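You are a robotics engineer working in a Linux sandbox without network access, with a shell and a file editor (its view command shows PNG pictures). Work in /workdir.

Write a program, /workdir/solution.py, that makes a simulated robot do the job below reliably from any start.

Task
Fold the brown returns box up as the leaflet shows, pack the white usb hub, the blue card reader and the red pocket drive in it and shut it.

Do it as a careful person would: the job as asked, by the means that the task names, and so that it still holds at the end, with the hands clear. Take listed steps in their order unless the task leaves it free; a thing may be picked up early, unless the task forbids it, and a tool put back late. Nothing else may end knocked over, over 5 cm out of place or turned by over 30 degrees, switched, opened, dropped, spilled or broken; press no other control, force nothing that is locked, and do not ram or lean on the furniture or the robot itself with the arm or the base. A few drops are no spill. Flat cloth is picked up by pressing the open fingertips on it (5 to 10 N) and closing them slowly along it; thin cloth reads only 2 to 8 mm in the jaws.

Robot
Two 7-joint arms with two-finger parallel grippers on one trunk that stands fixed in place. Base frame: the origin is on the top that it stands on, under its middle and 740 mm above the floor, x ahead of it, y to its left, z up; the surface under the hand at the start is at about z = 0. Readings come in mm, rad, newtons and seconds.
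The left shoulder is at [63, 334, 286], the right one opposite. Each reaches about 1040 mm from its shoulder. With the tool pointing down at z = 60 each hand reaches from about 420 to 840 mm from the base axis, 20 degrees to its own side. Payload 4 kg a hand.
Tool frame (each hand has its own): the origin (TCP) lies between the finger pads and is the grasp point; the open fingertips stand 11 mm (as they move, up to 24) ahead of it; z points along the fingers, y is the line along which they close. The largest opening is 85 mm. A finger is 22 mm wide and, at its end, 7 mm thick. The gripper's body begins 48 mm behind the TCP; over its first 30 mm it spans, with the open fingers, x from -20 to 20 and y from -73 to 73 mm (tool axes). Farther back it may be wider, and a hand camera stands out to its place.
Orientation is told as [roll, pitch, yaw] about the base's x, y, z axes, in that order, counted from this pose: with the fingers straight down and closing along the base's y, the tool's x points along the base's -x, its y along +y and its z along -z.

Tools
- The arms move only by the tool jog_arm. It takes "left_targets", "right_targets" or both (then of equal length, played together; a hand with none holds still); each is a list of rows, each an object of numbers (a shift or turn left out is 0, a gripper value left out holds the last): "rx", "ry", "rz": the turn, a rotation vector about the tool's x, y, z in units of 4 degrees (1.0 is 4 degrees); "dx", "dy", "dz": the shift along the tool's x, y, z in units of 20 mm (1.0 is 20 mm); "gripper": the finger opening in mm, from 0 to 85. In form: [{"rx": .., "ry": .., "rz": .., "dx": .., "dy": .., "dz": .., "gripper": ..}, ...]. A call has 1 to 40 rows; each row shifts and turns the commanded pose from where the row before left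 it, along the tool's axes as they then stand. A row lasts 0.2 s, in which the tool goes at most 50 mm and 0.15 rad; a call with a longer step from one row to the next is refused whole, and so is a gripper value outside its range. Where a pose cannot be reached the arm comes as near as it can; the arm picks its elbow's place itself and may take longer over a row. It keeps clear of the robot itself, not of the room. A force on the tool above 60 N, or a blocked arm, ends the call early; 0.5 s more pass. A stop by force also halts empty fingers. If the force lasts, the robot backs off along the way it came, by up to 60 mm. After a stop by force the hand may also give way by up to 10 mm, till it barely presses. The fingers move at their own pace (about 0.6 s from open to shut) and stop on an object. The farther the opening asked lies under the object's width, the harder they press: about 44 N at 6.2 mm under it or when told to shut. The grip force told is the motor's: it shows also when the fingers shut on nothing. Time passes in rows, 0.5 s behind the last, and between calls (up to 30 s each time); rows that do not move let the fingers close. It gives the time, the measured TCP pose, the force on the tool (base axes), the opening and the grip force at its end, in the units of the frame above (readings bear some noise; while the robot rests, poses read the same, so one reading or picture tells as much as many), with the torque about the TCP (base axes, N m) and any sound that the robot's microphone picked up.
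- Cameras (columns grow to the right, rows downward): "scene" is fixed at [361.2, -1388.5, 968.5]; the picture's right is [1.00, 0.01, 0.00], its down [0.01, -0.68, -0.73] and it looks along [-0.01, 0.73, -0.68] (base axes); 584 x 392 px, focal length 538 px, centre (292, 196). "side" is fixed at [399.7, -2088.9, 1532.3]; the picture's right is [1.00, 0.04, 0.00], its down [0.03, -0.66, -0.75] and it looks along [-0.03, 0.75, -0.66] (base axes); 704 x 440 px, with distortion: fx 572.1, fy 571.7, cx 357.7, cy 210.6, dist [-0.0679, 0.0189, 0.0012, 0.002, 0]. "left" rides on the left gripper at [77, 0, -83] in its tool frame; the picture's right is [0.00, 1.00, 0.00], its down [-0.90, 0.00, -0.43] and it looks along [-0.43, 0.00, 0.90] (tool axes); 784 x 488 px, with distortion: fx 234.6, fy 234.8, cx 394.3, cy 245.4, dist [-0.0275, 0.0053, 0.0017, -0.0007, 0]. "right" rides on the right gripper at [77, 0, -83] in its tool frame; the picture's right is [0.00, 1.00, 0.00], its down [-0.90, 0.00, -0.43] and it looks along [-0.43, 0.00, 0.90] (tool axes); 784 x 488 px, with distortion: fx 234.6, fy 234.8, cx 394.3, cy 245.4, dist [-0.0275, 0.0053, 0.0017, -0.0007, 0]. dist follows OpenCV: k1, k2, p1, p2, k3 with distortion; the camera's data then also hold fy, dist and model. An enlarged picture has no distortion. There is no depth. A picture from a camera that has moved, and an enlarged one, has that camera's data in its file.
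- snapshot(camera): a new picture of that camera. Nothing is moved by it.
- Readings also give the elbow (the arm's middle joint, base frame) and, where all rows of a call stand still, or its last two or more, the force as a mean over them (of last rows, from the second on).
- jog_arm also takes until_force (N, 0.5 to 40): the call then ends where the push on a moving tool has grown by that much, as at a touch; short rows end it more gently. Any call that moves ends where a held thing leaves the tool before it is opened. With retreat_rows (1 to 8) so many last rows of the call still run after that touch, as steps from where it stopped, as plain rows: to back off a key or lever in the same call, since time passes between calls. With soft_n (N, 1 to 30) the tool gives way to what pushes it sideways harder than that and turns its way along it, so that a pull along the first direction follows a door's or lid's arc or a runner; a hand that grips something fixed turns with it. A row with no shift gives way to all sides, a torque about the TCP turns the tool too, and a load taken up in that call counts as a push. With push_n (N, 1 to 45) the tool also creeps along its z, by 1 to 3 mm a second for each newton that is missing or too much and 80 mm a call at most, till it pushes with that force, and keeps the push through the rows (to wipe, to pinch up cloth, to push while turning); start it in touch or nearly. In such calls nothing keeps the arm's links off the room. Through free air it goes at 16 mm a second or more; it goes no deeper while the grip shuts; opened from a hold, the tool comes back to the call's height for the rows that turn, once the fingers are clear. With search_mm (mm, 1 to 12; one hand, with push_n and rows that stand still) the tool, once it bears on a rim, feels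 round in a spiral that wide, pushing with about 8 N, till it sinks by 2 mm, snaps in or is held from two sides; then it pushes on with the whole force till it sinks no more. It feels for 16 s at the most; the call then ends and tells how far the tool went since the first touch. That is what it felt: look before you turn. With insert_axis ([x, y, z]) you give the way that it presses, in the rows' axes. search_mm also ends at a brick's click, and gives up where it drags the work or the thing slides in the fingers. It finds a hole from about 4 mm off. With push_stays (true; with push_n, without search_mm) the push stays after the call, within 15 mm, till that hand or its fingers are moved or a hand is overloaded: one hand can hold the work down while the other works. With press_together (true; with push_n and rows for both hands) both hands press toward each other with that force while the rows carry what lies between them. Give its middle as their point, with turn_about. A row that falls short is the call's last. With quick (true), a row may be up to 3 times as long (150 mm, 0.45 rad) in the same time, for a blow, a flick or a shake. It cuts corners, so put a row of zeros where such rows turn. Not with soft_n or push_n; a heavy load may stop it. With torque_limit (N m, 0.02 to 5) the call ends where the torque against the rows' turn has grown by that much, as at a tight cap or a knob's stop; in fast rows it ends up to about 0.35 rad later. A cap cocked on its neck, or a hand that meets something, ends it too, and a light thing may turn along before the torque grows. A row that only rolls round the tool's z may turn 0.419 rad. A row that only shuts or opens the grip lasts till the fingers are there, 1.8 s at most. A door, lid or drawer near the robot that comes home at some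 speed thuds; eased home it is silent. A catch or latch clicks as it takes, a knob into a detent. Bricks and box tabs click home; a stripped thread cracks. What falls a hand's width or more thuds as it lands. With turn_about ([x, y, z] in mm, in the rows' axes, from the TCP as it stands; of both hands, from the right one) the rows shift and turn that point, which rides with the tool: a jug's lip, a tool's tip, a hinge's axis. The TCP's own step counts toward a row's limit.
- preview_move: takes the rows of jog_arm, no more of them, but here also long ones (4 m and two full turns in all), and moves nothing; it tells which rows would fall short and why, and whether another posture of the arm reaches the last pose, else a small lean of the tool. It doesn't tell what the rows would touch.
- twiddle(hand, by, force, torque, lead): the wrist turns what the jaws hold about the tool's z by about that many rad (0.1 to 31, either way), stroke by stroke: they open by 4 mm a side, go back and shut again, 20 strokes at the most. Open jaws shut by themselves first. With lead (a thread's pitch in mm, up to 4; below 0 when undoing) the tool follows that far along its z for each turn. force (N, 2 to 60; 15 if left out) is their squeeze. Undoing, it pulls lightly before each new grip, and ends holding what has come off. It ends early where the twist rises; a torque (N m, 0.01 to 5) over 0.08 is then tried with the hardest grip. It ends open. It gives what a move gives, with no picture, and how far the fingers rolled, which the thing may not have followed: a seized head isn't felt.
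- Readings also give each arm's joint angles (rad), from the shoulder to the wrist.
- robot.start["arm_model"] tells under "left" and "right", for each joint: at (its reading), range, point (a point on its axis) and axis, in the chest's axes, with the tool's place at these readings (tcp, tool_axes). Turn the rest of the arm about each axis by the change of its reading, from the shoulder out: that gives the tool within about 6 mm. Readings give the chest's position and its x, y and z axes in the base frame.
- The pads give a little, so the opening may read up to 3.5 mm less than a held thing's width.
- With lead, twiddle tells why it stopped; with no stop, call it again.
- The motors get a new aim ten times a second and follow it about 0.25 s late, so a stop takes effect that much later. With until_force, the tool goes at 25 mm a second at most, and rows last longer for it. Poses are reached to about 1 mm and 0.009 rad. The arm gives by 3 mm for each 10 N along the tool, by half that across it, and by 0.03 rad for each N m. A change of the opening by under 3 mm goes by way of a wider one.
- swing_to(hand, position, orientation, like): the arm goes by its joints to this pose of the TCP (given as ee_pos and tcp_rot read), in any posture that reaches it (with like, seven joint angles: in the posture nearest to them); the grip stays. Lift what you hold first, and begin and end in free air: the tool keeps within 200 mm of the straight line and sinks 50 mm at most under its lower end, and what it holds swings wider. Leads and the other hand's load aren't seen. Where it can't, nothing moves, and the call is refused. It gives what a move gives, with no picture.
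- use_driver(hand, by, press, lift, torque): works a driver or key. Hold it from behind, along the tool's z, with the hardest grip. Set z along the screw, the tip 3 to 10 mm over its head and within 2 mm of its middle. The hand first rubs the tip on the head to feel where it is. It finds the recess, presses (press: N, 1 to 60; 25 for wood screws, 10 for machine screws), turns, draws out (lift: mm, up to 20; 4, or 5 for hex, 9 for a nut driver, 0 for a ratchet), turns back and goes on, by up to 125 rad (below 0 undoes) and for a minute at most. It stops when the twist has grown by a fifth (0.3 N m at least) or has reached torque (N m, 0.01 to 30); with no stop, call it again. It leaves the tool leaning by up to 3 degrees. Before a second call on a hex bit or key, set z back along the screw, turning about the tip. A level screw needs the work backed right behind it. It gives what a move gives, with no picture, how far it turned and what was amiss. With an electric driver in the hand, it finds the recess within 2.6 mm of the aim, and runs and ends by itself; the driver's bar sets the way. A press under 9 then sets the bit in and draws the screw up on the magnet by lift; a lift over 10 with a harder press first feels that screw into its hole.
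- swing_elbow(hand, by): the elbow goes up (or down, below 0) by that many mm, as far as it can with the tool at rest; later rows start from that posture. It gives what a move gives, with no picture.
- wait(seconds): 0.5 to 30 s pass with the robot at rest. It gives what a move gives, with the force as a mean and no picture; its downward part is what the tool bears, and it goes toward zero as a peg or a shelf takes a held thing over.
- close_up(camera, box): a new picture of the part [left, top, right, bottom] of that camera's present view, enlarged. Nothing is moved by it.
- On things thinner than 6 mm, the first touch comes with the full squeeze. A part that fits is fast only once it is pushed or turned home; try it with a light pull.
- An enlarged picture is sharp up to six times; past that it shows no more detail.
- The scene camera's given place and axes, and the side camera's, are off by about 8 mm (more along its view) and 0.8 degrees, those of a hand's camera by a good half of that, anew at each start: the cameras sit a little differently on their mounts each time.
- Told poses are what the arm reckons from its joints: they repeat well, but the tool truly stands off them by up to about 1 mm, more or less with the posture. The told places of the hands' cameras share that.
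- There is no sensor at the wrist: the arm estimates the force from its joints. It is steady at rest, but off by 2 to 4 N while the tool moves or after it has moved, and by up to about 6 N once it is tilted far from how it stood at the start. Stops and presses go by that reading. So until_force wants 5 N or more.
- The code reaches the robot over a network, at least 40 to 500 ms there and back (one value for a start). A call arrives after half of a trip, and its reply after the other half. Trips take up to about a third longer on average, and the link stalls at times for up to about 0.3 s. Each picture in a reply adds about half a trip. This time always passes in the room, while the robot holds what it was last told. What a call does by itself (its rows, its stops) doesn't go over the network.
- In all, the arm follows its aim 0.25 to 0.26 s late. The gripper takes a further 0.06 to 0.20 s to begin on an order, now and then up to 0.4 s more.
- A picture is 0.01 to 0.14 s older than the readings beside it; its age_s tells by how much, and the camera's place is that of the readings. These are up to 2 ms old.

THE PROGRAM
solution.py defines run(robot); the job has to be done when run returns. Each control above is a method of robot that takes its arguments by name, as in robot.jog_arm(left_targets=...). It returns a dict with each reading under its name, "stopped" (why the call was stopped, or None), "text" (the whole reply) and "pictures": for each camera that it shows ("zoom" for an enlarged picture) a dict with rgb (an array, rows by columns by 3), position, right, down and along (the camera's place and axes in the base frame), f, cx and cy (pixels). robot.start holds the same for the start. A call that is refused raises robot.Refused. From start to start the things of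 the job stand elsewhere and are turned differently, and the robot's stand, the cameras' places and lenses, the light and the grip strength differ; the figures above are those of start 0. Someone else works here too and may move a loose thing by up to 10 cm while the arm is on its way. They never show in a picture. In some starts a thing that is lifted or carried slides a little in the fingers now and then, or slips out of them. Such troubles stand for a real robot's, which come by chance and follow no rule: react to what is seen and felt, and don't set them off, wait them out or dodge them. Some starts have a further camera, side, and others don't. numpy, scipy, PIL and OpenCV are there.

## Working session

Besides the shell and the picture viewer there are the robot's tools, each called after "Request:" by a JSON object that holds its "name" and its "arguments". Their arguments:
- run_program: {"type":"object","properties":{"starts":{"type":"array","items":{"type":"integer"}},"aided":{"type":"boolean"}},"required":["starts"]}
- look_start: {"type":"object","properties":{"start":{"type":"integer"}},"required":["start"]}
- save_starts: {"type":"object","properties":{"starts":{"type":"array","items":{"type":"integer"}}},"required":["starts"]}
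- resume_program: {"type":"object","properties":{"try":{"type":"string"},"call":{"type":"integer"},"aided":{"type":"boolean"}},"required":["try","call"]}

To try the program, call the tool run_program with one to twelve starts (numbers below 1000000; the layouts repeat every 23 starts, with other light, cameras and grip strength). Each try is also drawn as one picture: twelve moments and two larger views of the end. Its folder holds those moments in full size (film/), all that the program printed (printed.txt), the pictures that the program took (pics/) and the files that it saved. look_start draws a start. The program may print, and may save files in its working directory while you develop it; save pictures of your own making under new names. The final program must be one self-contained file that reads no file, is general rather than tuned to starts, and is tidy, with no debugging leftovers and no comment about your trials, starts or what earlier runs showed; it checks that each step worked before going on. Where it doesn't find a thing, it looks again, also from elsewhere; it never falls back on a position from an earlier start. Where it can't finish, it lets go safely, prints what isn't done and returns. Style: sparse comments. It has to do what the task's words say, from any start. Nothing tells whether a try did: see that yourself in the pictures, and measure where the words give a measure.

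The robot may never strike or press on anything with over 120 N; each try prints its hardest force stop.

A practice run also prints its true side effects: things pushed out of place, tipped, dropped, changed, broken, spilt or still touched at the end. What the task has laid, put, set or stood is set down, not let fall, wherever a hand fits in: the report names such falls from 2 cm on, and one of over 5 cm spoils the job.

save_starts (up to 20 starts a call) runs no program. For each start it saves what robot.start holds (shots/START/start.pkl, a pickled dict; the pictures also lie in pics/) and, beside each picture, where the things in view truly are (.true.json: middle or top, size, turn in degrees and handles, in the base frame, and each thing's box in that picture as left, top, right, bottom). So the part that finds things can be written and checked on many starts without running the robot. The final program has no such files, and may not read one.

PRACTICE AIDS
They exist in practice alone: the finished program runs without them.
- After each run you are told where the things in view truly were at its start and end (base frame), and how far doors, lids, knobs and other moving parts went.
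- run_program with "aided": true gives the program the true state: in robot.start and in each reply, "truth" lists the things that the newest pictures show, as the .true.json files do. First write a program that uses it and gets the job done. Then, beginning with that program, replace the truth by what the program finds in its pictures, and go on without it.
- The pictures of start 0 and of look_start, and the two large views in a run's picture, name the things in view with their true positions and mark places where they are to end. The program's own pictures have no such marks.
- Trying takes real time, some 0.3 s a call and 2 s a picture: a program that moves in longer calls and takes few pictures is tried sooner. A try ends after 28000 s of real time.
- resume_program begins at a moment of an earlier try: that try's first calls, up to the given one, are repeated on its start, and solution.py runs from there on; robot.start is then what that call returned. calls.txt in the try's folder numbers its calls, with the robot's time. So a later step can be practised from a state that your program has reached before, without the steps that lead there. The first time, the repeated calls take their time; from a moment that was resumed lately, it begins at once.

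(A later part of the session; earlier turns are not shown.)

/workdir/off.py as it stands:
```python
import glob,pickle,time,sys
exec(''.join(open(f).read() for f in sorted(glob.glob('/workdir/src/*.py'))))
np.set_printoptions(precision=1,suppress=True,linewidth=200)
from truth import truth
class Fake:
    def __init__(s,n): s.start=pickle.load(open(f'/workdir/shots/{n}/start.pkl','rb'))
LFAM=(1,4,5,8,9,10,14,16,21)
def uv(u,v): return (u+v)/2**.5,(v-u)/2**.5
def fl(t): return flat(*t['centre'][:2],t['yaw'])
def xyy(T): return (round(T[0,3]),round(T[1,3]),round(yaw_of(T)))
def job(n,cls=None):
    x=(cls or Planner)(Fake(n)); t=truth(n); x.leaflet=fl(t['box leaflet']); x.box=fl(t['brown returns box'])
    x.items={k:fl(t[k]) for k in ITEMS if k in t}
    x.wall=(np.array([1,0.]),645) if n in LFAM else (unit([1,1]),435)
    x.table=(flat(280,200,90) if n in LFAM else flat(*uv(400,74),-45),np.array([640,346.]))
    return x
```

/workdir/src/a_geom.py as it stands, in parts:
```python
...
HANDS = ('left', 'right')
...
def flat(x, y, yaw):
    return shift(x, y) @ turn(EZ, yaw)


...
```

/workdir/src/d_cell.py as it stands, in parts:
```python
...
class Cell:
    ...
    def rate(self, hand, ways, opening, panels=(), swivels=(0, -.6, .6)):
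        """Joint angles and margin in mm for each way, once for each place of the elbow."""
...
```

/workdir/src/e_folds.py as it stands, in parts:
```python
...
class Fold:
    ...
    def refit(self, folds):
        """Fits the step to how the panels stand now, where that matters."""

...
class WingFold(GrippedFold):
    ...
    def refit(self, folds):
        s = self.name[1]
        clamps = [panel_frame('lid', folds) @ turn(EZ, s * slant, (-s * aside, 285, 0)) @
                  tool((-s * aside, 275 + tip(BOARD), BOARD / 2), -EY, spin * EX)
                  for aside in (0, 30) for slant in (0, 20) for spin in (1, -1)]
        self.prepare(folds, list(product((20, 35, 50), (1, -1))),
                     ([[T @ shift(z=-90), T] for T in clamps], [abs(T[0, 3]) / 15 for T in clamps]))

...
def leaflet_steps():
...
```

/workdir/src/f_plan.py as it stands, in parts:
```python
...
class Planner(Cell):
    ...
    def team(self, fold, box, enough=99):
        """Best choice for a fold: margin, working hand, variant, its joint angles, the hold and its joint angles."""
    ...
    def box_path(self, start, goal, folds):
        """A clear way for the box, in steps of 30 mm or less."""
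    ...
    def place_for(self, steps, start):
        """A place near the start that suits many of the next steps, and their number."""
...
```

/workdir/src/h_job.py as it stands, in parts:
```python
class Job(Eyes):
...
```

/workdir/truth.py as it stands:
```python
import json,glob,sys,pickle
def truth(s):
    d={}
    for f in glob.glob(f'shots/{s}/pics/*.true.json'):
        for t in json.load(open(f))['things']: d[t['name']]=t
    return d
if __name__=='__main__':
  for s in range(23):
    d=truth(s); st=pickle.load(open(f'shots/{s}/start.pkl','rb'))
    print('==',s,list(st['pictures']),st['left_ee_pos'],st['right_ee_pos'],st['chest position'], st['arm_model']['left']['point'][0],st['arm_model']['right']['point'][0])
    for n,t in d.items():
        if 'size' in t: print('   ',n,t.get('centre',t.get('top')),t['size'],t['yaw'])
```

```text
truly, at the end (base frame, mm): brown returns box middle [348.0, -347.0, 2.0], turned 164.0 degrees; white usb hub middle [332.0, -398.0, 12.0], turned -16.0 degrees; brown returns box inside top [347.0, -349.0, 3.0], turned 164.0 degrees; blue card reader middle [306.0, -330.0, 12.0], turned -16.0 degrees; red pocket drive middle [386.0, -350.0, 11.0], turned -18.0 degrees; brown returns box wall top middle [369.0, -272.0, 55.0], turned to 84.5 degrees (shut 90.0, open 0.0); brown returns box lid middle [346.0, -354.0, 51.0], turned to 94.7 degrees (shut 90.0, open 0.0); brown returns box inner wall middle [368.0, -275.0, 29.0], turned to 94.7 degrees (shut 90.0, open 0.0); brown returns box front wall middle [370.0, -268.0, 28.0], turned to 89.5 degrees (shut 90.0, open 0.0); brown returns box lid flap middle [367.0, -280.0, 26.0], turned to 85.1 degrees (shut 90.0, open 0.0); brown returns box left front ear middle [434.0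, -290.0, 28.0], turned to 89.6 degrees (shut 90.0, open 0.0); brown returns box right front ear middle [305.0, -253.0, 28.0], turned to 89.6 degrees (shut 90.0, open 0.0); brown returns box left lid wing middle [434.0, -377.0, 31.0], turned to 93.1 degrees (shut 90.0, open 0.0); brown returns box left side middle [440.0, -374.0, 28.0], turned to 89.7 degrees (shut 90.0, open 0.0); brown returns box right lid wing middle [259.0, -326.0, 31.0], turned to 92.0 degrees (shut 90.0, open 0.0); brown returns box right side middle [255.0, -320.0, 28.0], turned to 89.7 degrees (shut 90.0, open 0.0)
truly, parts that move: brown returns box wall top turns from 90 (shut) to 0 (open) degrees: -0 at the start, -0 to 98 on the way, 84.5 at the end; brown returns box front wall turns from 90 (shut) to 0 (open) degrees: -0 at the start, -0 to 91.3 on the way, 89.5 at the end; brown returns box inner wall turns from 90 (shut) to 0 (open) degrees: -0 at the start, -0.1 to 108.8 on the way, 94.7 at the end; brown returns box right front ear turns from 90 (shut) to 0 (open) degrees: -0 at the start, -24.7 to 145.5 on the way, 89.6 at the end; brown returns box left front ear turns from 90 (shut) to 0 (open) degrees: -0 at the start, -26 to 144.7 on the way, 89.6 at the end; brown returns box right side turns from 90 (shut) to 0 (open) degrees: 0 at the start, 0 to 145.1 on the way, 89.7 at the end; brown returns box left side turns from 90 (shut) to 0 (open) degrees: 0 at the start, 0 to 145.5 on the way, 89.7 at the end; brown returns box right back ear turns from 90 (shut) to 0 (open) degrees: 0 at the start, -24.7 to 146.1 on the way, 89.5 at the end
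Trouble: the right hand holds 0 mm in place of 50
Trouble: no free way for the left hand
Trouble: the left hand was stopped: out of reach
Trouble: no free way for the left hand
Trouble: no free way for the left hand
Trouble: no free way for the left hand
Trouble: no free way for the right hand
Trouble: the right hand cannot make way
The box is folded, packed and shut.

start 318: the program ran to its end; ended at 1714 s after 598 calls; force stops 0; side effects: none; picture: runs/075_start318/film.png
truly, at the start (base frame, mm): brown returns box middle [248.0, -301.0, 2.0], turned 48.0 degrees; white usb hub middle [539.0, -652.0, 9.0], turned -151.0 degrees; brown returns box inside top [247.0, -299.0, 3.0], turned 48.0 degrees; blue card reader middle [353.0, -552.0, 9.0], turned 35.0 degrees; red pocket drive middle [589.0, -429.0, 8.0], turned -57.0 degrees; box leaflet middle [428.0, -64.0, 133.0], turned -60.0 degrees; brown returns box inner wall middle [372.0, -413.0, 2.0], turned to -0.0 degrees (shut 90.0, open 0.0); brown returns box left front ear middle [245.0, -464.0, 2.0], turned to -0.0 degrees (shut 90.0, open 0.0); brown returns box right back ear middle [251.0, -137.0, 2.0], turned to 0.0 degrees (shut 90.0, open 0.0); brown returns box right side middle [331.0, -210.0, 2.0], turned to 0.0 degrees (shut 90.0, open 0.0); brown returns box wall top middle [350.0, -394.0, 2.0], turned to -0.0 degrees (shut 90.0, open 0.0); brown returns box front wall middle [328.0, -374.0, 2.0], turned to -0.0 degrees (shut 90.0, open 0.0); brown returns box right lid wing middle [165.0, -73.0, 2.0], turned to 0.0 degrees (shut 90.0, open 0.0); brown returns box right front ear middle [410.0, -282.0, 2.0], turned to -0.0 degrees (shut 90.0, open 0.0);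 brown returns box back wall middle [168.0, -228.0, 2.0], turned to -0.0 degrees (shut 90.0, open 0.0); brown returns box left side middle [165.0, -392.0, 2.0], turned to 0.0 degrees (shut 90.0, open 0.0)
truly, at the end (base frame, mm): brown returns box middle [300.0, -345.0, 2.0], turned 179.0 degrees; white usb hub middle [298.0, -398.0, 12.0], turned -1.0 degrees; brown returns box inside top [300.0, -347.0, 3.0], turned 179.0 degrees; blue card reader middle [257.0, -339.0, 12.0], turned -1.0 degrees; red pocket drive middle [342.0, -339.0, 11.0], turned 178.0 degrees; brown returns box wall top middle [301.0, -267.0, 55.0], turned to 84.3 degrees (shut 90.0, open 0.0); brown returns box lid middle [300.0, -352.0, 51.0], turned to 94.7 degrees (shut 90.0, open 0.0); brown returns box back wall middle [300.0, -428.0, 28.0], turned to 87.8 degrees (shut 90.0, open 0.0); brown returns box front wall middle [301.0, -263.0, 28.0], turned to 89.5 degrees (shut 90.0, open 0.0); brown returns box inner wall middle [301.0, -270.0, 29.0], turned to 94.9 degrees (shut 90.0, open 0.0); brown returns box lid flap middle [301.0, -275.0, 26.0], turned to 85.1 degrees (shut 90.0, open 0.0); brown returns box left back ear middle [367.0, -424.0, 28.0], turned to 89.5 degrees (shut 90.0, open 0.0); brown returns box left front ear middle [368.0, -267.0, 28.0], turned to 89.6 degrees (shut 90.0, open 0.0); brown returns box right back ear middle [232.0, -423.0, 28.0], turned to 89.5 degrees (shut 90.0, open 0.0); brown returns box right front ear middle [234.0, -266.0, 28.0], turned to 89.6 degrees (shut 90.0, open 0.0); brown returns box left lid wing middle [391.0, -351.0, 31.0], turned to 94.9 degrees (shut 90.0, open 0.0)
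truly, parts that move: brown returns box inner wall turns from 90 (shut) to 0 (open) degrees: -0 at the start, -0 to 108.7 on the way, 94.9 at the end; brown returns box left front ear turns from 90 (shut) to 0 (open) degrees: -0 at the start, -26.5 to 144.7 on the way, 89.6 at the end; brown returns box right back ear turns from 90 (shut) to 0 (open) degrees: 0 at the start, -27.9 to 147.6 on the way, 89.5 at the end; brown returns box right side turns from 90 (shut) to 0 (open) degrees: 0 at the start, 0 to 146.7 on the way, 89 at the end; brown returns box wall top turns from 90 (shut) to 0 (open) degrees: -0 at the start, -0.2 to 98.9 on the way, 84.3 at the end; brown returns box front wall turns from 90 (shut) to 0 (open) degrees: -0 at the start, -0 to 91.2 on the way, 89.5 at the end; brown returns box right lid wing turns from 90 (shut) to 0 (open) degrees: 0 at the start, 0 to 156.1 on the way, 92.8 at the end; brown returns box right front ear turns from 90 (shut) to 0 (open) degrees: -0 at the start, -27.9 to 145.6 on the way, 89.6 at the end
The box is folded, packed and shut.

start 319: the program ran to its end; ended at 1922 s after 745 calls; force stops 0; side effects: none; picture: runs/075_start319/film.png
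truly, at the start (base frame, mm): brown returns box middle [260.0, -378.0, 2.0], turned 62.0 degrees; white usb hub middle [456.0, -622.0, 9.0], turned 151.0 degrees; brown returns box inside top [259.0, -377.0, 3.0], turned 62.0 degrees; blue card reader middle [519.0, -536.0, 9.0], turned 174.0 degrees; red pocket drive middle [535.0, -396.0, 8.0], turned -28.0 degrees; box leaflet middle [457.0, -90.0, 133.0], turned -48.0 degrees; brown returns box left side middle [202.0, -487.0, 2.0], turned to 0.0 degrees (shut 90.0, open 0.0); brown returns box left front ear middle [297.0, -537.0, 2.0], turned to -0.0 degrees (shut 90.0, open 0.0); brown returns box left back ear middle [107.0, -436.0, 2.0], turned to 0.0 degrees (shut 90.0, open 0.0); brown returns box right front ear middle [413.0, -320.0, 2.0], turned to -0.0 degrees (shut 90.0, open 0.0); brown returns box right side middle [318.0, -269.0, 2.0], turned to 0.0 degrees (shut 90.0, open 0.0); brown returns box front wall middle [356.0, -429.0, 2.0], turned to -0.0 degrees (shut 90.0, open 0.0); brown returns box wall top middle [382.0, -443.0, 2.0], turned to -0.0 degrees (shut 90.0, open 0.0); brown returns box inner wall middle [408.0, -457.0, 2.0], turned to -0.0 degrees (shut 90.0, open 0.0); brown returns box left lid wing middle [18.0, -376.0, 2.0], turned to 0.0 degrees (shut 90.0, open 0.0); brown returns box right back ear middle [223.0, -219.0, 2.0], turned to 0.0 degrees (shut 90.0, open 0.0)
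truly, at the end (base frame, mm): brown returns box middle [343.0, -360.0, 2.0], turned 179.0 degrees; white usb hub middle [347.0, -411.0, 12.0], turned 179.0 degrees; brown returns box inside top [343.0, -362.0, 3.0], turned 179.0 degrees; blue card reader middle [299.0, -352.0, 12.0], turned -1.0 degrees; red pocket drive middle [383.0, -351.0, 11.0], turned -4.0 degrees; brown returns box wall top middle [344.0, -282.0, 55.0], turned to 84.5 degrees (shut 90.0, open 0.0); brown returns box lid middle [343.0, -367.0, 51.0], turned to 94.7 degrees (shut 90.0, open 0.0); brown returns box inner wall middle [344.0, -285.0, 29.0], turned to 94.7 degrees (shut 90.0, open 0.0); brown returns box front wall middle [344.0, -278.0, 28.0], turned to 89.5 degrees (shut 90.0, open 0.0); brown returns box lid flap middle [344.0, -290.0, 26.0], turned to 85.1 degrees (shut 90.0, open 0.0); brown returns box left front ear middle [412.0, -283.0, 28.0], turned to 89.6 degrees (shut 90.0, open 0.0); brown returns box right front ear middle [277.0, -281.0, 28.0], turned to 89.6 degrees (shut 90.0, open 0.0); brown returns box left lid wing middle [434.0, -366.0, 31.0], turned to 92.9 degrees (shut 90.0, open 0.0); brown returns box right lid wing middle [252.0, -363.0, 31.0], turned to 91.5 degrees (shut 90.0, open 0.0); brown returns box left side middle [440.0, -362.0, 28.0], turned to 89.7 degrees (shut 90.0, open 0.0); brown returns box right side middle [247.0, -359.0, 28.0], turned to 89.7 degrees (shut 90.0, open 0.0)
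truly, parts that move: brown returns box left side turns from 90 (shut) to 0 (open) degrees: 0 at the start, 0 to 146.1 on the way, 89.7 at the end; brown returns box left front ear turns from 90 (shut) to 0 (open) degrees: -0 at the start, -27.6 to 144.2 on the way, 89.6 at the end; brown returns box left back ear turns from 90 (shut) to 0 (open) degrees: 0 at the start, -27.5 to 146 on the way, 89.5 at the end; brown returns box right front ear turns from 90 (shut) to 0 (open) degrees: -0 at the start, -25.9 to 145.6 on the way, 89.6 at the end; brown returns box right side turns from 90 (shut) to 0 (open) degrees: 0 at the start, 0 to 145.4 on the way, 89.7 at the end; brown returns box front wall turns from 90 (shut) to 0 (open) degrees: -0 at the start, -0 to 91.5 on the way, 89.5 at the end; brown returns box wall top turns from 90 (shut) to 0 (open) degrees: -0 at the start, -0 to 98.1 on the way, 84.5 at the end; brown returns box inner wall turns from 90 (shut) to 0 (open) degrees: -0 at the start, -0 to 109.6 on the way, 94.7 at the end
The box is folded, packed and shut.

start 320: the program ran to its end; ended at 1542 s after 592 calls; force stops 0; side effects: none; picture: runs/075_start320/film.png
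truly, at the start (base frame, mm): brown returns box middle [107.0, 159.0, 2.0], turned -8.0 degrees; white usb hub middle [180.0, -185.0, 9.0], turned -62.0 degrees; brown returns box inside top [107.0, 161.0, 3.0], turned -8.0 degrees; blue card reader middle [281.0, -58.0, 9.0], turned -145.0 degrees; red pocket drive middle [313.0, -212.0, 8.0], turned -15.0 degrees; box leaflet middle [484.0, 306.0, 133.0], turned -93.0 degrees; brown returns box right side middle [229.0, 142.0, 2.0], turned to 0.0 degrees (shut 90.0, open 0.0); brown returns box right back ear middle [244.0, 248.0, 2.0], turned to 0.0 degrees (shut 90.0, open 0.0); brown returns box right front ear middle [214.0, 36.0, 2.0], turned to -0.0 degrees (shut 90.0, open 0.0); brown returns box right lid wing middle [248.0, 356.0, 2.0], turned to 0.0 degrees (shut 90.0, open 0.0); brown returns box back wall middle [122.0, 266.0, 2.0], turned to -0.0 degrees (shut 90.0, open 0.0)
truly, at the end (base frame, mm): brown returns box middle [322.0, -109.0, 2.0], turned -173.0 degrees; white usb hub middle [328.0, -161.0, 12.0], turned 7.0 degrees; brown returns box inside top [322.0, -110.0, 3.0], turned -173.0 degrees; blue card reader middle [278.0, -108.0, 12.0], turned 8.0 degrees; red pocket drive middle [358.0, -96.0, 11.0], turned -173.0 degrees; brown returns box lid middle [323.0, -116.0, 51.0], turned to 94.7 degrees (shut 90.0, open 0.0); brown returns box right lid wing middle [233.0, -125.0, 31.0], turned to 92.8 degrees (shut 90.0, open 0.0); brown returns box wall top middle [312.0, -31.0, 55.0], turned to 84.2 degrees (shut 90.0, open 0.0); brown returns box right side middle [226.0, -121.0, 28.0], turned to 89.7 degrees (shut 90.0, open 0.0); brown returns box right front ear middle [245.0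, -40.0, 28.0], turned to 89.6 degrees (shut 90.0, open 0.0); brown returns box right back ear middle [266.0, -195.0, 28.0], turned to 89.5 degrees (shut 90.0, open 0.0); brown returns box inner wall middle [313.0, -35.0, 29.0], turned to 95.0 degrees (shut 90.0, open 0.0); brown returns box lid flap middle [313.0, -39.0, 26.0], turned to 85.1 degrees (shut 90.0, open 0.0); brown returns box front wall middle [312.0, -28.0, 28.0], turned to 89.5 degrees (shut 90.0, open 0.0); brown returns box back wall middle [333.0, -191.0, 28.0], turned to 87.8 degrees (shut 90.0, open 0.0); brown returns box left lid wing middle [414.0, -101.0, 31.0], turned to 90.7 degrees (shut 90.0, open 0.0)
truly, parts that move: brown returns box right side turns from 90 (shut) to 0 (open) degrees: 0 at the start, 0 to 146.6 on the way, 89.7 at the end; brown returns box right back ear turns from 90 (shut) to 0 (open) degrees: 0 at the start, -27.9 to 145.1 on the way, 89.5 at the end; brown returns box right front ear turns from 90 (shut) to 0 (open) degrees: -0 at the start, -27.9 to 145.1 on the way, 89.6 at the end; brown returns box right lid wing turns from 90 (shut) to 0 (open) degrees: 0 at the start, 0 to 157.3 on the way, 92.8 at the end; brown returns box back wall turns from 90 (shut) to 0 (open) degrees: -0 at the start, -1.4 to 90.5 on the way, 87.8 at the end; brown returns box lid turns from 90 (shut) to 0 (open) degrees: 0 at the start, -0.1 to 94.7 on the way, 94.7 at the end; brown returns box left back ear turns from 90 (shut) to 0 (open) degrees: 0 at the start, -25 to 145.7 on the way, 89.5 at the end; brown returns box front wall turns from 90 (shut) to 0 (open) degrees: -0 at the start, -0 to 90.8 on the way, 89.5 at the end
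Trouble: the right hand was stopped: stopped in row 1 (right hand): the held thing left the tool; the commanded pose 
The box is folded, packed and shut.

start 321: the program ran to its end; ended at 1543 s after 544 calls; force stops 0; side effects: none; picture: runs/075_start321/film.png
truly, at the start (base frame, mm): brown returns box middle [245.0, -306.0, 2.0], turned 44.0 degrees; white usb hub middle [475.0, -635.0, 9.0], turned 104.0 degrees; brown returns box inside top [244.0, -305.0, 3.0], turned 44.0 degrees; blue card reader middle [448.0, -490.0, 9.0], turned -36.0 degrees; red pocket drive middle [559.0, -428.0, 8.0], turned -60.0 degrees; box leaflet middle [420.0, -53.0, 133.0], turned -55.0 degrees; brown returns box inner wall middle [361.0, -427.0, 2.0], turned to -0.0 degrees (shut 90.0, open 0.0); brown returns box wall top middle [340.0, -405.0, 2.0], turned to -0.0 degrees (shut 90.0, open 0.0); brown returns box right back ear middle [259.0, -143.0, 2.0], turned to 0.0 degrees (shut 90.0, open 0.0); brown returns box left front ear middle [231.0, -469.0, 2.0], turned to -0.0 degrees (shut 90.0, open 0.0); brown returns box front wall middle [320.0, -384.0, 2.0], turned to -0.0 degrees (shut 90.0, open 0.0); brown returns box right side middle [333.0, -220.0, 2.0], turned to 0.0 degrees (shut 90.0, open 0.0); brown returns box right lid wing middle [177.0, -73.0, 2.0], turned to 0.0 degrees (shut 90.0, open 0.0); brown returns box right front ear middle [408.0, -298.0, 2.0], turned to -0.0 degrees (shut 90.0, open 0.0); brown returns box back wall middle [170.0, -228.0, 2.0], turned to -0.0 degrees (shut 90.0, open 0.0); brown returns box lid middle [98.0, -154.0, 2.0], turned to 0.0 degrees (shut 90.0, open 0.0)
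truly, at the end (base frame, mm): brown returns box middle [282.0, -317.0, 2.0], turned -168.0 degrees; white usb hub middle [299.0, -367.0, 12.0], turned -166.0 degrees; brown returns box inside top [282.0, -318.0, 3.0], turned -168.0 degrees; blue card reader middle [244.0, -319.0, 12.0], turned -166.0 degrees; red pocket drive middle [324.0, -300.0, 11.0], turned 13.0 degrees; brown returns box wall top middle [265.0, -240.0, 55.0], turned to 83.4 degrees (shut 90.0, open 0.0); brown returns box lid middle [283.0, -324.0, 51.0], turned to 94.7 degrees (shut 90.0, open 0.0); brown returns box inner wall middle [266.0, -244.0, 29.0], turned to 95.8 degrees (shut 90.0, open 0.0); brown returns box front wall middle [265.0, -237.0, 28.0], turned to 89.5 degrees (shut 90.0, open 0.0); brown returns box lid flap middle [267.0, -248.0, 26.0], turned to 85.1 degrees (shut 90.0, open 0.0); brown returns box right front ear middle [200.0, -254.0, 28.0], turned to 89.6 degrees (shut 90.0, open 0.0); brown returns box left front ear middle [331.0, -226.0, 28.0], turned to 89.6 degrees (shut 90.0, open 0.0); brown returns box right lid wing middle [193.0, -341.0, 31.0], turned to 89.3 degrees (shut 90.0, open 0.0); brown returns box right side middle [187.0, -337.0, 28.0], turned to 89.7 degrees (shut 90.0, open 0.0); brown returns box left lid wing middle [372.0, -302.0, 31.0], turned to 92.2 degrees (shut 90.0, open 0.0); brown returns box left side middle [376.0, -296.0, 28.0], turned to 89.7 degrees (shut 90.0, open 0.0)
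truly, parts that move: brown returns box inner wall turns from 90 (shut) to 0 (open) degrees: -0 at the start, -0 to 109.4 on the way, 95.8 at the end; brown returns box wall top turns from 90 (shut) to 0 (open) degrees: -0 at the start, -0.2 to 97.8 on the way, 83.4 at the end; brown returns box right back ear turns from 90 (shut) to 0 (open) degrees: 0 at the start, -22.8 to 146.1 on the way, 89.5 at the end; brown returns box left front ear turns from 90 (shut) to 0 (open) degrees: -0 at the start, -27.9 to 144.8 on the way, 89.6 at the end; brown returns box front wall turns from 90 (shut) to 0 (open) degrees: -0 at the start, -0 to 91 on the way, 89.5 at the end; brown returns box right side turns from 90 (shut) to 0 (open) degrees: 0 at the start, 0 to 144.4 on the way, 89.7 at the end; brown returns box right lid wing turns from 90 (shut) to 0 (open) degrees: 0 at the start, 0 to 151.2 on the way, 89.3 at the end; brown returns box right front ear turns from 90 (shut) to 0 (open) degrees: -0 at the start, -22.9 to 145.6 on the way, 89.6 at the end
The box is folded, packed and shut.

start 322: the program ran to its end; ended at 1486 s after 500 calls; force stops 0; side effects: none; picture: runs/075_start322/film.png
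truly, at the start (base frame, mm): brown returns box middle [245.0, -365.0, 2.0], turned 54.0 degrees; white usb hub middle [523.0, -701.0, 9.0], turned -44.0 degrees; brown returns box inside top [243.0, -364.0, 3.0], turned 54.0 degrees; blue card reader middle [529.0, -495.0, 9.0], turned 25.0 degrees; red pocket drive middle [661.0, -484.0, 8.0], turned 167.0 degrees; box leaflet middle [486.0, -160.0, 133.0], turned -48.0 degrees; brown returns box inner wall middle [381.0, -462.0, 2.0], turned to -0.0 degrees (shut 90.0, open 0.0); brown returns box wall top middle [357.0, -445.0, 2.0], turned to -0.0 degrees (shut 90.0, open 0.0); brown returns box front wall middle [333.0, -428.0, 2.0], turned to -0.0 degrees (shut 90.0, open 0.0); brown returns box left front ear middle [261.0, -527.0, 2.0], turned to -0.0 degrees (shut 90.0, open 0.0); brown returns box right front ear middle [404.0, -327.0, 2.0], turned to -0.0 degrees (shut 90.0, open 0.0); brown returns box right side middle [317.0, -264.0, 2.0], turned to 0.0 degrees (shut 90.0, open 0.0); brown returns box left side middle [173.0, -465.0, 2.0], turned to 0.0 degrees (shut 90.0, open 0.0); brown returns box right back ear middle [229.0, -202.0, 2.0], turned to 0.0 degrees (shut 90.0, open 0.0)
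truly, at the end (base frame, mm): brown returns box middle [138.0, -151.0, 2.0], turned -58.0 degrees; white usb hub middle [657.0, -712.0, 9.0], turned 45.0 degrees; brown returns box inside top [140.0, -150.0, 3.0], turned -58.0 degrees; blue card reader middle [502.0, -810.0, 9.0], turned 135.0 degrees; red pocket drive middle [771.0, -314.0, 8.0], turned -135.0 degrees; brown returns box lid flap middle [337.0, -28.0, 171.0], turned to -0.4 degrees (shut 90.0, open 0.0); brown returns box right lid wing middle [320.0, -146.0, 110.0], turned to 92.7 degrees (shut 90.0, open 0.0); brown returns box lid middle [284.0, -61.0, 94.0], turned to 11.4 degrees (shut 90.0, open 0.0); brown returns box right back ear middle [242.0, -166.0, 28.0], turned to 85.5 degrees (shut 90.0, open 0.0); brown returns box left lid wing middle [227.0, 36.0, 97.0], turned to 0.2 degrees (shut 90.0, open 0.0); brown returns box right side middle [189.0, -233.0, 28.0], turned to 89.3 degrees (shut 90.0, open 0.0); brown returns box back wall middle [226.0, -97.0, 18.0], turned to 39.3 degrees (shut 90.0, open 0.0); brown returns box wall top middle [71.0, -192.0, 55.0], turned to 83.4 degrees (shut 90.0, open 0.0); brown returns box left back ear middle [172.0, -51.0, 29.0], turned to 85.0 degrees (shut 90.0, open 0.0); box leaflet middle [486.0, -160.0, 133.0], turned -48.0 degrees; brown returns box right front ear middle [107.0, -249.0, 28.0], turned to 89.6 degrees (shut 90.0, open 0.0)
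truly, parts that move: brown returns box inner wall turns from 90 (shut) to 0 (open) degrees: -0 at the start, -0 to 109.2 on the way, 95.8 at the end; brown returns box wall top turns from 90 (shut) to 0 (open) degrees: -0 at the start, -0.2 to 98.5 on the way, 83.4 at the end; brown returns box front wall turns from 90 (shut) to 0 (open) degrees: -0 at the start, -0 to 90.7 on the way, 89.5 at the end; brown returns box left front ear turns from 90 (shut) to 0 (open) degrees: -0 at the start, -25.2 to 145.7 on the way, 89.6 at the end; brown returns box right front ear turns from 90 (shut) to 0 (open) degrees: -0 at the start, -27.9 to 144.9 on the way, 89.6 at the end; brown returns box right side turns from 90 (shut) to 0 (open) degrees: 0 at the start, 0 to 146.5 on the way, 89.3 at the end; brown returns box left side turns from 90 (shut) to 0 (open) degrees: 0 at the start, 0 to 145.2 on the way, 88.9 at the end; brown returns box right back ear turns from 90 (shut) to 0 (open) degrees: 0 at the start, -27.9 to 145.7 on the way, 85.5 at the end
Trouble: the left hand was stopped: out of reach
Trouble: the left hand was stopped: out of reach
Trouble: the left arm was stopped on its way
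Trouble: no hand can slide the box
Trouble: no hand can slide the box
Trouble: no hand can slide the box
Trouble: no hand can slide the box
Trouble: no hand can slide the box
Trouble: no hand can slide the box
The job is not done: the ('wing', -1) is not folded
Not folded: [('wing', -1), 'flap', 'lid']
Not packed: ['red pocket drive', 'blue card reader', 'white usb hub']

start 323: the program ran to its end; ended at 192 s after 57 calls; force stops 0; side effects: none; picture: runs/075_start323/film.png
truly, at the start (base frame, mm): brown returns box middle [147.0, 180.0, 2.0], turned 6.0 degrees; white usb hub middle [220.0, -244.0, 9.0], turned 34.0 degrees; brown returns box inside top [147.0, 181.0, 3.0], turned 6.0 degrees; blue card reader middle [8.0, -226.0, 9.0], turned 8.0 degrees; red pocket drive middle [169.0, -126.0, 8.0], turned 103.0 degrees; box leaflet middle [498.0, 158.0, 133.0], turned -84.0 degrees; brown returns box right front ear middle [280.0, 85.0, 2.0], turned to -0.0 degrees (shut 90.0, open 0.0); brown returns box right side middle [269.0, 192.0, 2.0], turned to 0.0 degrees (shut 90.0, open 0.0)
truly, at the end (base frame, mm): brown returns box middle [178.0, 421.0, 2.0], turned 34.0 degrees; white usb hub middle [220.0, -244.0, 9.0], turned 34.0 degrees; brown returns box inside top [177.0, 422.0, 3.0], turned 34.0 degrees; blue card reader middle [8.0, -226.0, 9.0], turned 8.0 degrees; red pocket drive middle [169.0, -126.0, 8.0], turned 103.0 degrees; brown returns box right back ear middle [220.0, 579.0, 2.0], turned to 0.3 degrees (shut 90.0, open 0.0); brown returns box right side middle [280.0, 489.0, 2.0], turned to 0.1 degrees (shut 90.0, open 0.0); brown returns box back wall middle [118.0, 511.0, 2.0], turned to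 -0.0 degrees (shut 90.0, open 0.0); brown returns box right lid wing middle [152.0, 662.0, 2.0], turned to 0.1 degrees (shut 90.0, open 0.0); brown returns box lid middle [61.0, 597.0, 2.0], turned to 0.0 degrees (shut 90.0, open 0.0); brown returns box right front ear middle [340.0, 400.0, 2.0], turned to 0.0 degrees (shut 90.0, open 0.0); brown returns box front wall middle [238.0, 331.0, 2.0], turned to 0.0 degrees (shut 90.0, open 0.0); brown returns box left back ear middle [16.0, 442.0, 2.0], turned to 0.0 degrees (shut 90.0, open 0.0); brown returns box left side middle [75.0, 353.0, 2.0], turned to 0.2 degrees (shut 90.0, open 0.0); brown returns box wall top middle [254.0, 306.0, 2.0], turned to -0.1 degrees (shut 90.0, open 0.0); brown returns box inner wall middle [271.0, 281.0, 2.0], turned to 0.1 degrees (shut 90.0, open 0.0)
truly, parts that move: brown returns box right front ear turns from 90 (shut) to 0 (open) degrees: -0 at the start, -0 to -0 on the way, 0 at the end; brown returns box right side turns from 90 (shut) to 0 (open) degrees: 0 at the start, 0 to 0.1 on the way, 0.1 at the end; brown returns box right back ear turns from 90 (shut) to 0 (open) degrees: 0 at the start, 0 to 0.3 on the way, 0.3 at the end; brown returns box back wall turns from 90 (shut) to 0 (open) degrees: -0 at the start, -0 to -0 on the way, -0 at the end; brown returns box right lid wing turns from 90 (shut) to 0 (open) degrees: 0 at the start, 0 to 0.1 on the way, 0.1 at the end; brown returns box lid turns from 90 (shut) to 0 (open) degrees: 0 at the start, 0 to 0 on the way, 0 at the end; brown returns box front wall turns from 90 (shut) to 0 (open) degrees: -0 at the start, -0 to -0 on the way, 0 at the end; brown returns box wall top turns from 90 (shut) to 0 (open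) degrees: -0 at the start, -0.1 to 0.3 on the way, -0.1 at the end
Trouble: no hand can slide the box
Trouble: no hand can slide the box
Trouble: no hand can slide the box
Trouble: no hand can slide the box
Trouble: no hand can slide the box
Trouble: no hand can slide the box
The job is not done: the ('side', 1) is not folded
Not folded: [('side', 1), ('side', -1), ('ear', 1, -1), ('ear', -1, -1), ('ear', 1, 1), ('ear', -1, 1), 'front', 'rim', 'inner', 'back', ('wing', 1), ('wing', -1), 'flap', 'lid']
Not packed: ['red pocket drive', 'blue card reader', 'white usb hub']
```

View /workdir/runs/075_start323/film.png

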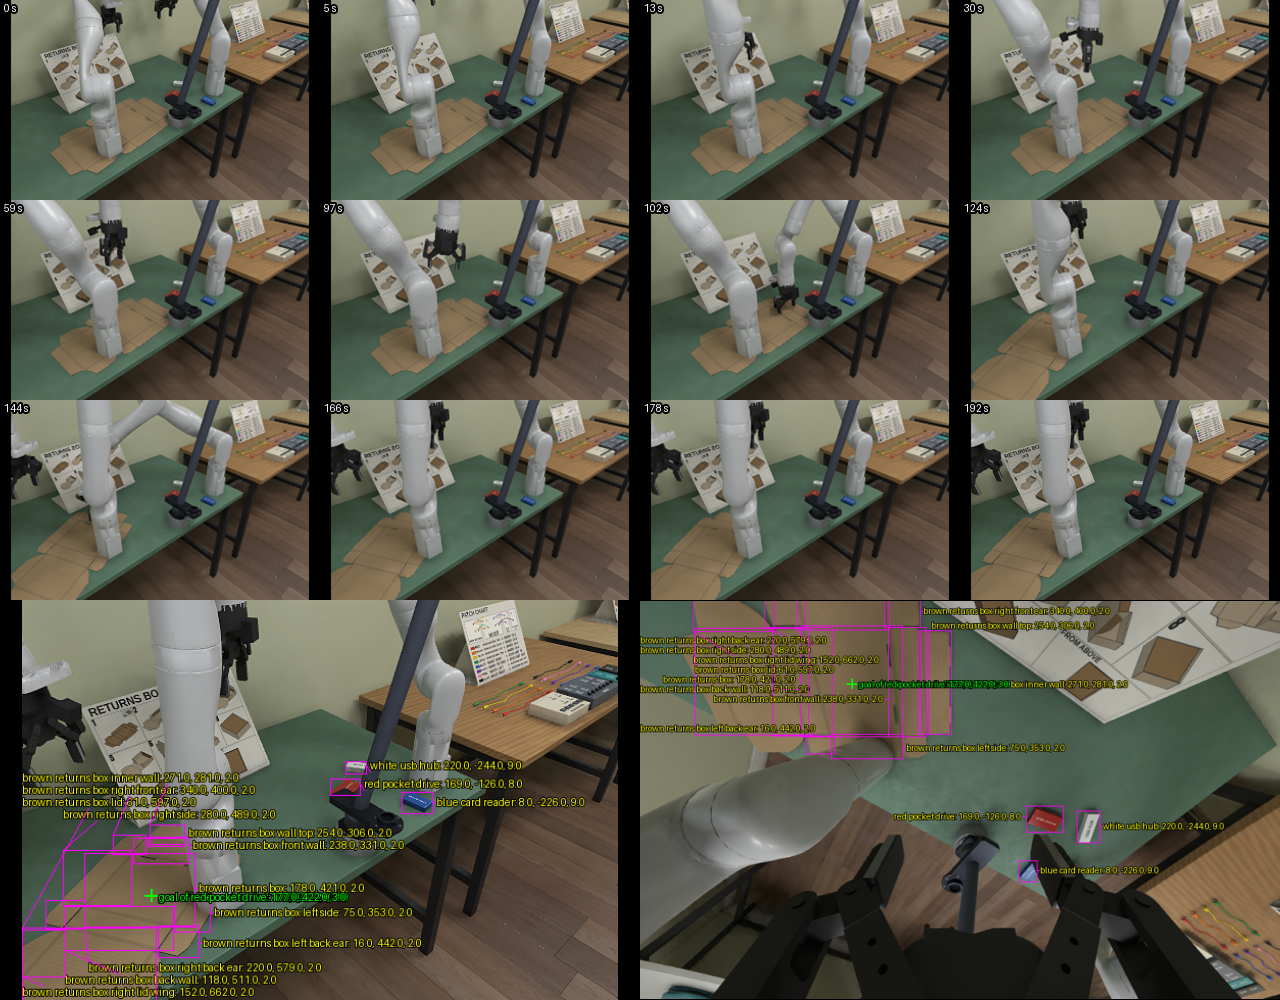

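View /workdir/runs/075_start322/film.png

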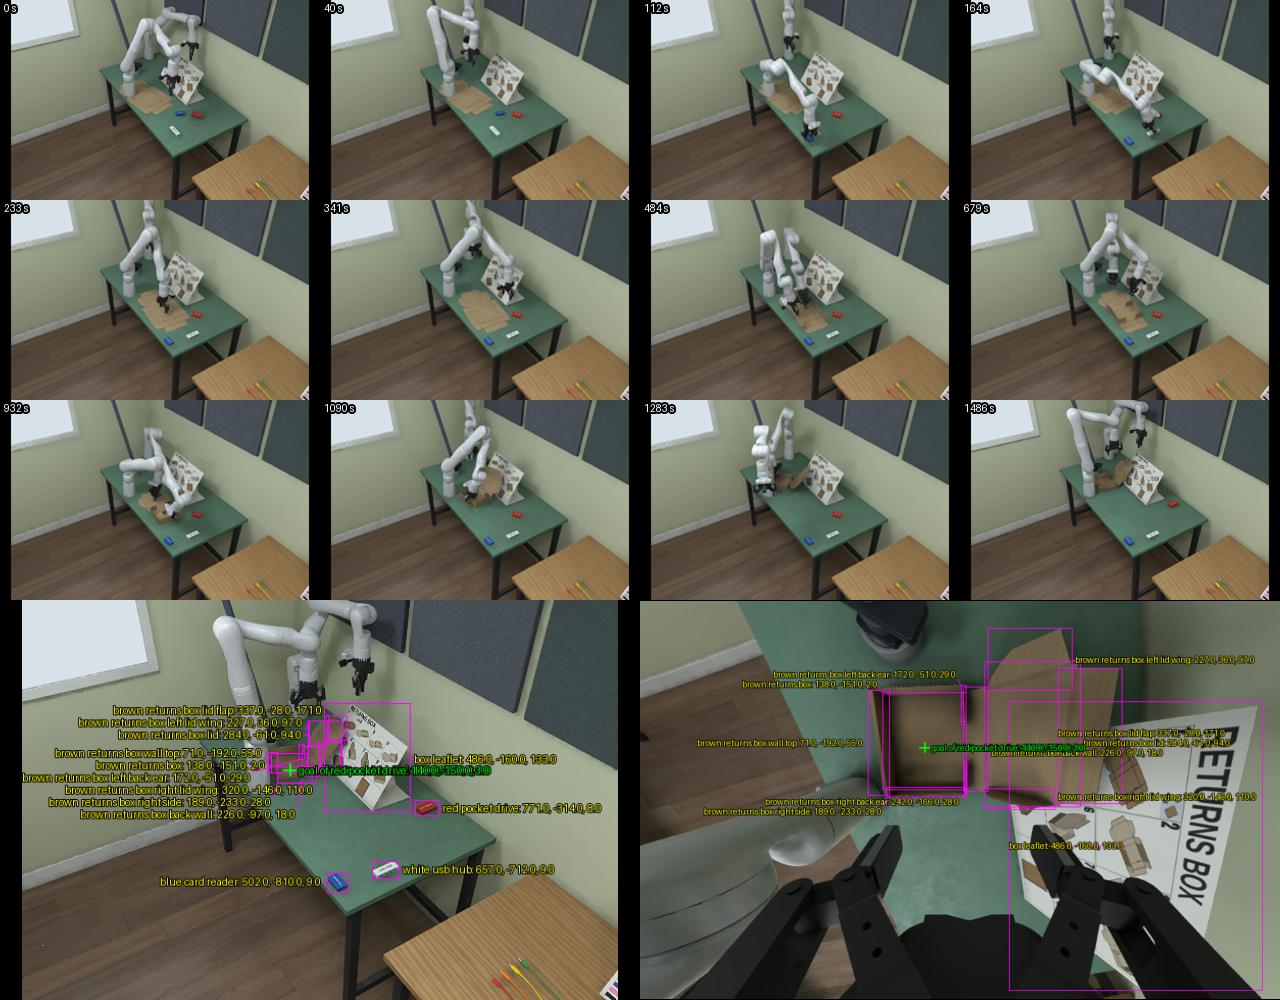

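```bash
cd /workdir; cat runs/075_start323/calls.txt | tr '\n' ';' | cut -c1-2500; echo; tail -95 runs/075_start322/calls.txt | tr '\n' ';' | cut -c1-4500
```

```text
1 3.5 s jog_arm;2 5.3 s jog_arm;3 5.5 s snapshot;4 5.8 s snapshot;5 6.1 s snapshot;6 6.4 s snapshot;7 12.9 s swing_to;8 13.1 s snapshot;9 24.0 s swing_to;10 24.2 s snapshot;11 30.4 s swing_to;12 30.6 s snapshot;13 32.8 s swing_to;14 47.0 s swing_to;15 47.1 s snapshot;16 50.1 s swing_to;17 58.8 s swing_to;18 59.0 s snapshot;19 60.6 s swing_to;20 65.2 s swing_to;21 65.3 s snapshot;22 96.6 s swing_to;23 100.0 s swing_to;24 100.2 s snapshot;25 102.2 s jog_arm;26 104.1 s jog_arm;27 106.4 s jog_arm;28 113.1 s jog_arm;29 114.6 s jog_arm;30 117.0 s swing_to;31 123.9 s swing_to;32 125.9 s swing_to;33 129.0 s swing_to;34 129.1 s snapshot;35 135.6 s swing_to;36 137.8 s swing_to;37 138.0 s snapshot;38 139.8 s jog_arm;39 141.9 s jog_arm;40 144.2 s jog_arm;41 146.6 s jog_arm;42 148.1 s jog_arm;43 150.8 s swing_to;44 152.3 s swing_to;45 152.4 s snapshot;46 158.8 s swing_to;47 158.9 s snapshot;48 165.6 s swing_to;49 165.8 s snapshot;50 172.0 s swing_to;51 172.2 s snapshot;52 178.4 s swing_to;53 178.6 s snapshot;54 184.9 s swing_to;55 185.1 s snapshot;56 191.5 s swing_to;57 191.7 s snapshot;

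405 1192.5 s swing_to;406 1192.8 s snapshot;407 1194.7 s jog_arm;408 1196.2 s jog_arm;409 1202.0 s jog_arm;410 1203.4 s jog_arm;411 1205.7 s jog_arm;412 1210.2 s swing_to;413 1213.4 s swing_to;414 1213.7 s snapshot;415 1218.0 s swing_to;416 1224.5 s swing_to;417 1227.2 s swing_to;418 1231.2 s swing_to;419 1234.2 s swing_to;420 1235.6 s jog_arm;421 1235.8 s snapshot;422 1269.4 s swing_to;423 1271.1 s jog_arm;424 1279.0 s swing_to;425 1279.4 s snapshot;426 1281.4 s jog_arm;427 1282.8 s jog_arm;428 1284.2 s jog_arm;429 1285.4 s jog_arm;430 1287.1 s jog_arm;431 1290.4 s swing_to;432 1295.4 s swing_to;433 1298.8 s swing_to;434 1299.1 s snapshot;435 1302.9 s swing_to;436 1307.3 s swing_to;437 1313.7 s swing_to;438 1315.5 s jog_arm;439 1316.7 s jog_arm;440 1317.0 s snapshot;441 1317.7 s snapshot;442 1320.4 s jog_arm;443 1322.0 s jog_arm;444 1322.3 s snapshot;445 1324.3 s jog_arm;446 1327.3 s jog_arm;447 1329.7 s jog_arm;448 1331.7 s jog_arm;449 1333.8 s jog_arm;450 1335.8 s jog_arm;451 1337.8 s jog_arm;452 1348.6 s wait;453 1353.4 s jog_arm;454 1355.1 s jog_arm;455 1356.6 s jog_arm;456 1359.9 s swing_to;457 1362.6 s swing_to;458 1364.2 s jog_arm;459 1364.6 s snapshot;460 1384.4 s jog_arm;461 1387.7 s swing_to;462 1387.9 s snapshot;463 1389.8 s jog_arm;464 1391.8 s jog_arm;465 1393.7 s jog_arm;466 1395.8 s jog_arm;467 1397.4 s jog_arm;468 1399.0 s jog_arm;469 1399.3 s snapshot;470 1400.7 s jog_arm;471 1403.7 s jog_arm;472 1405.2 s jog_arm;473 1406.8 s jog_arm;474 1407.1 s snapshot;475 1414.8 s swing_to;476 1416.5 s jog_arm;477 1425.0 s swing_to;478 1425.3 s snapshot;479 1427.2 s jog_arm;480 1428.6 s jog_arm;481 1430.6 s jog_arm;482 1432.0 s jog_arm;483 1433.6 s jog_arm;484 1436.9 s swing_to;485 1441.3 s swing_to;486 1443.5 s jog_arm;487 1443.9 s snapshot;488 1450.4 s swing_to;489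 1450.7 s snapshot;490 1457.5 s swing_to;491 1457.9 s snapshot;492 1464.7 s swing_to;493 1465.0 s snapshot;494 1471.6 s swing_to;495 1471.9 s snapshot;496 1478.5 s swing_to;497 1478.8 s snapshot;498 1485.4 s swing_to;499 1485.7 s snapshot;
```

```bash
cd /workdir && cat > /tmp/q1.py <<'EOF'
from off import *
x=job(1,Job) if 0 else job(1)
S=leaflet_steps(); t=time.time()
P,c=x.place_for(S,x.box); print(xyy(P),c,time.time()-t)
x.box=flat(178,421,34)
path=x.box_path(x.box,P,x.folds); print([xyy(p) for p in path])
handles,opening,th=Job.handles(x)
for count in range(2,len(path)+1):
    ways=np.array([[path[0] @ over, *(path[:count] @ at), path[count - 1] @ over] for over, at in handles])
    print(count,[ (h,x.rate(h,ways,opening)[1].reshape(3,5,8).max((0,2))) for h in HANDS])
EOF
cat > /tmp/q2.py <<'EOF'
from off import *
x=job(0); S=leaflet_steps()
x.box=flat(138,-151,-58); x.folds=dict(S[11].folds); x.folds['lid']=11
S[11].refit(x.folds); print(x.team(S[11],x.box)[:3])
handles,opening,th=Job.handles(x)
ways=np.array([[x.box@over,x.box@at] for over,at in handles])
for h in HANDS: print(h,x.rate(h,ways,opening)[1].reshape(3,3,3,2).max(0).reshape(3,6))
t=time.time(); P,c=x.place_for(S[11:],x.box); print(xyy(P),c,time.time()-t)
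path=x.box_path(x.box,P,x.folds); print([xyy(p) for p in path])
for count in range(2,min(8,len(path)+1)):
    ways=np.array([[path[0] @ over, *(path[:count] @ at), path[count - 1] @ over] for over, at in handles])
    print(count,[ (h,x.rate(h,ways,opening)[1].max()) for h in HANDS])
EOF
(python3 /tmp/q1.py > /tmp/o1 2>&1 &); python3 /tmp/q2.py; sleep 15; cat /tmp/o1; ls runs/075_start322/pics | tail -40 | tr '\n' ' '; cat runs/075_start322/printed.txt | head; cat dry.py
```

```text
(-99,)
left [[ 18.4  -3.  -21.3 -24.   -1.9  -1.9]
 [ -2.8 -23.5 -34.4 -34.4   9.2   6.9]
 [ 31.   29.6 -10.2 -23.7 -42.4 -42.4]]
right [[-1350.  -1350.  -1350.  -1350.  -1350.  -1350. ]
 [-1350.  -1350.  -1350.  -1350.  -1350.  -1350. ]
 [-1350.  -1350.  -1350.  -1350.    -41.5   -41.6]]
(609, -533, 60) 1 15.173829078674316
[(138, -151, -58), (147, -169, -55), (156, -186, -53), (172, -207, -53), (188, -227, -53), (205, -247, -53), (221, -267, -53), (237, -287, -53), (253, -308, -53), (269, -328, -53), (281, -345, -47), (292, -362, -42), (305, -378, -36), (317, -394, -31), (330, -410, -25), (343, -425, -20), (356, -439, -14), (369, -453, -9), (383, -467, -3), (396, -480, 2), (409, -492, 8), (428, -500, 13), (446, -507, 19), (464, -514, 24), (481, -520, 30), (498, -526, 36), (515, -531, 41), (532, -536, 47), (548, -540, 53), (569, -538, 55), (589, -536, 58), (609, -533, 60)]
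2 [('left', np.float64(30.987754996988357)), ('right', np.float64(-41.4524835452868))]
3 [('left', np.float64(14.681807400771703)), ('right', np.float64(-1350.0))]
4 [('left', np.float64(3.7035990641748384)), ('right', np.float64(-1350.0))]
5 [('left', np.float64(-14.060224231540317)), ('right', np.float64(-1350.0))]
6 [('left', np.float64(-29.473551941242015)), ('right', np.float64(-1350.0))]
7 [('left', np.float64(-34.213363061121264)), ('right', np.float64(-1350.0))]
456_left.json 456_left.png 464_right.json 464_right.png 472_left.json 472_left.png 476_left.json 476_left.png 486_right.json 486_right.png 492_left.json 492_left.png 493_right.json 493_right.png 496_right.json 496_right.png 512_left.json 512_left.png 515_right.json 515_right.png 522_right.json 522_right.png 527_right.json 527_right.png 532_left.json 532_left.png 541_right.json 541_right.png 543_right.json 543_right.png 545_right.json 545_right.png 547_right.json 547_right.png 549_right.json 549_right.png 551_right.json 551_right.png 553_right.json 553_right.png Trouble: the left hand was stopped: out of reach
Trouble: the left hand was stopped: out of reach
Trouble: the left arm was stopped on its way
Trouble: no hand can slide the box
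Trouble: no hand can slide the box
Trouble: no hand can slide the box
Trouble: no hand can slide the box
Trouble: no hand can slide the box
Trouble: no hand can slide the box
The job is not done: the ('wing', -1) is not folded
"""Dry run of the logic: no pictures, motion is exact."""
from off import *
import traceback
class Bot(Fake):
    class Refused(Exception): pass
class Dry(Job):
    log=[]
    def trace(s,tag,h,*a):
        if tag in('transfer','slide'): print('   ',tag,*a,flush=True)
    def setq(s,hand,q):
        P,_,R=s.arms[hand].forward(q[None]); s.state[hand+'_joint angles']=q.tolist(); s.state[hand+'_ee_pos']=P[0,7]
        s.state[hand+'_tcp_rot']=Rot.from_matrix(R[0]@TOOL_DOWN).as_euler('xyz')
    def swing(s,hand,T,q): s.setq(hand,q); s.aim[hand]=T; s.swings+=1
    def attempt(s,hand,way,opening=None,pace=None,holding=False,**o):
        way=list(way); steps=[T for a,b in zip([s.aim[hand]]+way,way) for T in between(a,b,1+int(apart(a,b)[0]/60+apart(a,b)[1]/.3))]
        Q,room=s.arms[hand].follow(np.array([steps]),start=s.joints(hand))
        if room[0]<-.3: print('      reach?',room[0],s.expected,[f.name for f in traceback.extract_stack()[-4:-1]])
        s.setq(hand,Q[0,-1]); s.aim[hand]=way[-1]
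        if opening is not None: s.asked[hand]=s.state[hand+'_opening']=float(np.ravel(opening)[-1])
    def clasp(s,hand,width): s.asked[hand]=0; s.state[hand+'_opening']=width
    def wait(s,t): pass
    def touch(s,hand,T): s.attempt(hand,[T]); return 0
    def press(s,*a,**k): pass
    def shoot(s,c): return True
    def glance(s,h): return s.box
    def spot(s,n,h): return True
    def calibrate(s,scales):
        v=[view for hand in HANDS for view in s.box_views([hand],scales)]; print('    calib views',len(v)); return v
    def overlook(s):
        s.folds={**s.folds,**s.expected}; s.expected={}
        aslant = [s.box[:3, :3] @ apply(turn(EZ, bearing), 280 * EX) for bearing in range(-20, 201, 20)]
        if not next(s.box_views(offsets=aslant if s.folds['lid'] > 60 else None),None): print('no view')
    def make(s,fold):
        def perform(job,hand,v): job.attempt(hand,list(job.box@np.array(fold.outline(v))))
        fold.perform=perform; fold.take_hold=lambda job,hand,way: job.attempt(hand,way[1:])
        super().make(fold); s.clicks=2; print('  made',fold.name,flush=True) if fold.name=='lid' else 0
    def travel(s,hand,T,q,alone=False):
        try: super().travel(hand,T,q,alone)
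        except Failed as e:
            a=s.joints(hand); g=lambda q:'room %.0f mutual %.0f free %.0f'%(s.room_gap(hand,*s.arms[hand].spheres(q,s.opening(hand))),s.mutual(hand,q,s.opening(hand)),s.free_space(hand,q[None])[0])
            print('     X',hand,alone,[f.name for f in traceback.extract_stack()[-5:-1]],'from',s.pose(hand)[:3,3],a,g(a),'to',T[:3,3],q,g(q),'other',s.pose(other(hand))[:3,3],s.joints(other(hand)),flush=True)
            pickle.dump((hand,T,q,dict(s.__dict__)),open('/tmp/stuck_%d_%d.pkl'%(n,s.swings),'wb')); raise
import os
for n in map(int,sys.argv[1:]):
    steps=leaflet_steps(); x=job(n,Dry); x.swings=0; t=time.time(); print('START',n,flush=True)
    try:
        for h in HANDS: x.rise(h)
        x.calibrate((1,1,1))
        f=f'/tmp/dplan{n}.pkl'
        if not os.path.exists(f): pickle.dump(x.plan(steps),open(f,'wb'))
        P=pickle.load(open(f,'rb')); print('  plan',*[(k,xyy(p)) for k,(p,q) in enumerate(zip(P,[None]+P)) if p is not q],flush=True); t=time.time()
        x.work(steps,P); print('  OK',n,x.swings,'%.0fs'%(time.time()-t),flush=True)
    except Exception as e: print('  FAILED',n,repr(e)); traceback.print_exc(file=sys.stdout) if not isinstance(e,Failed) else 0
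```

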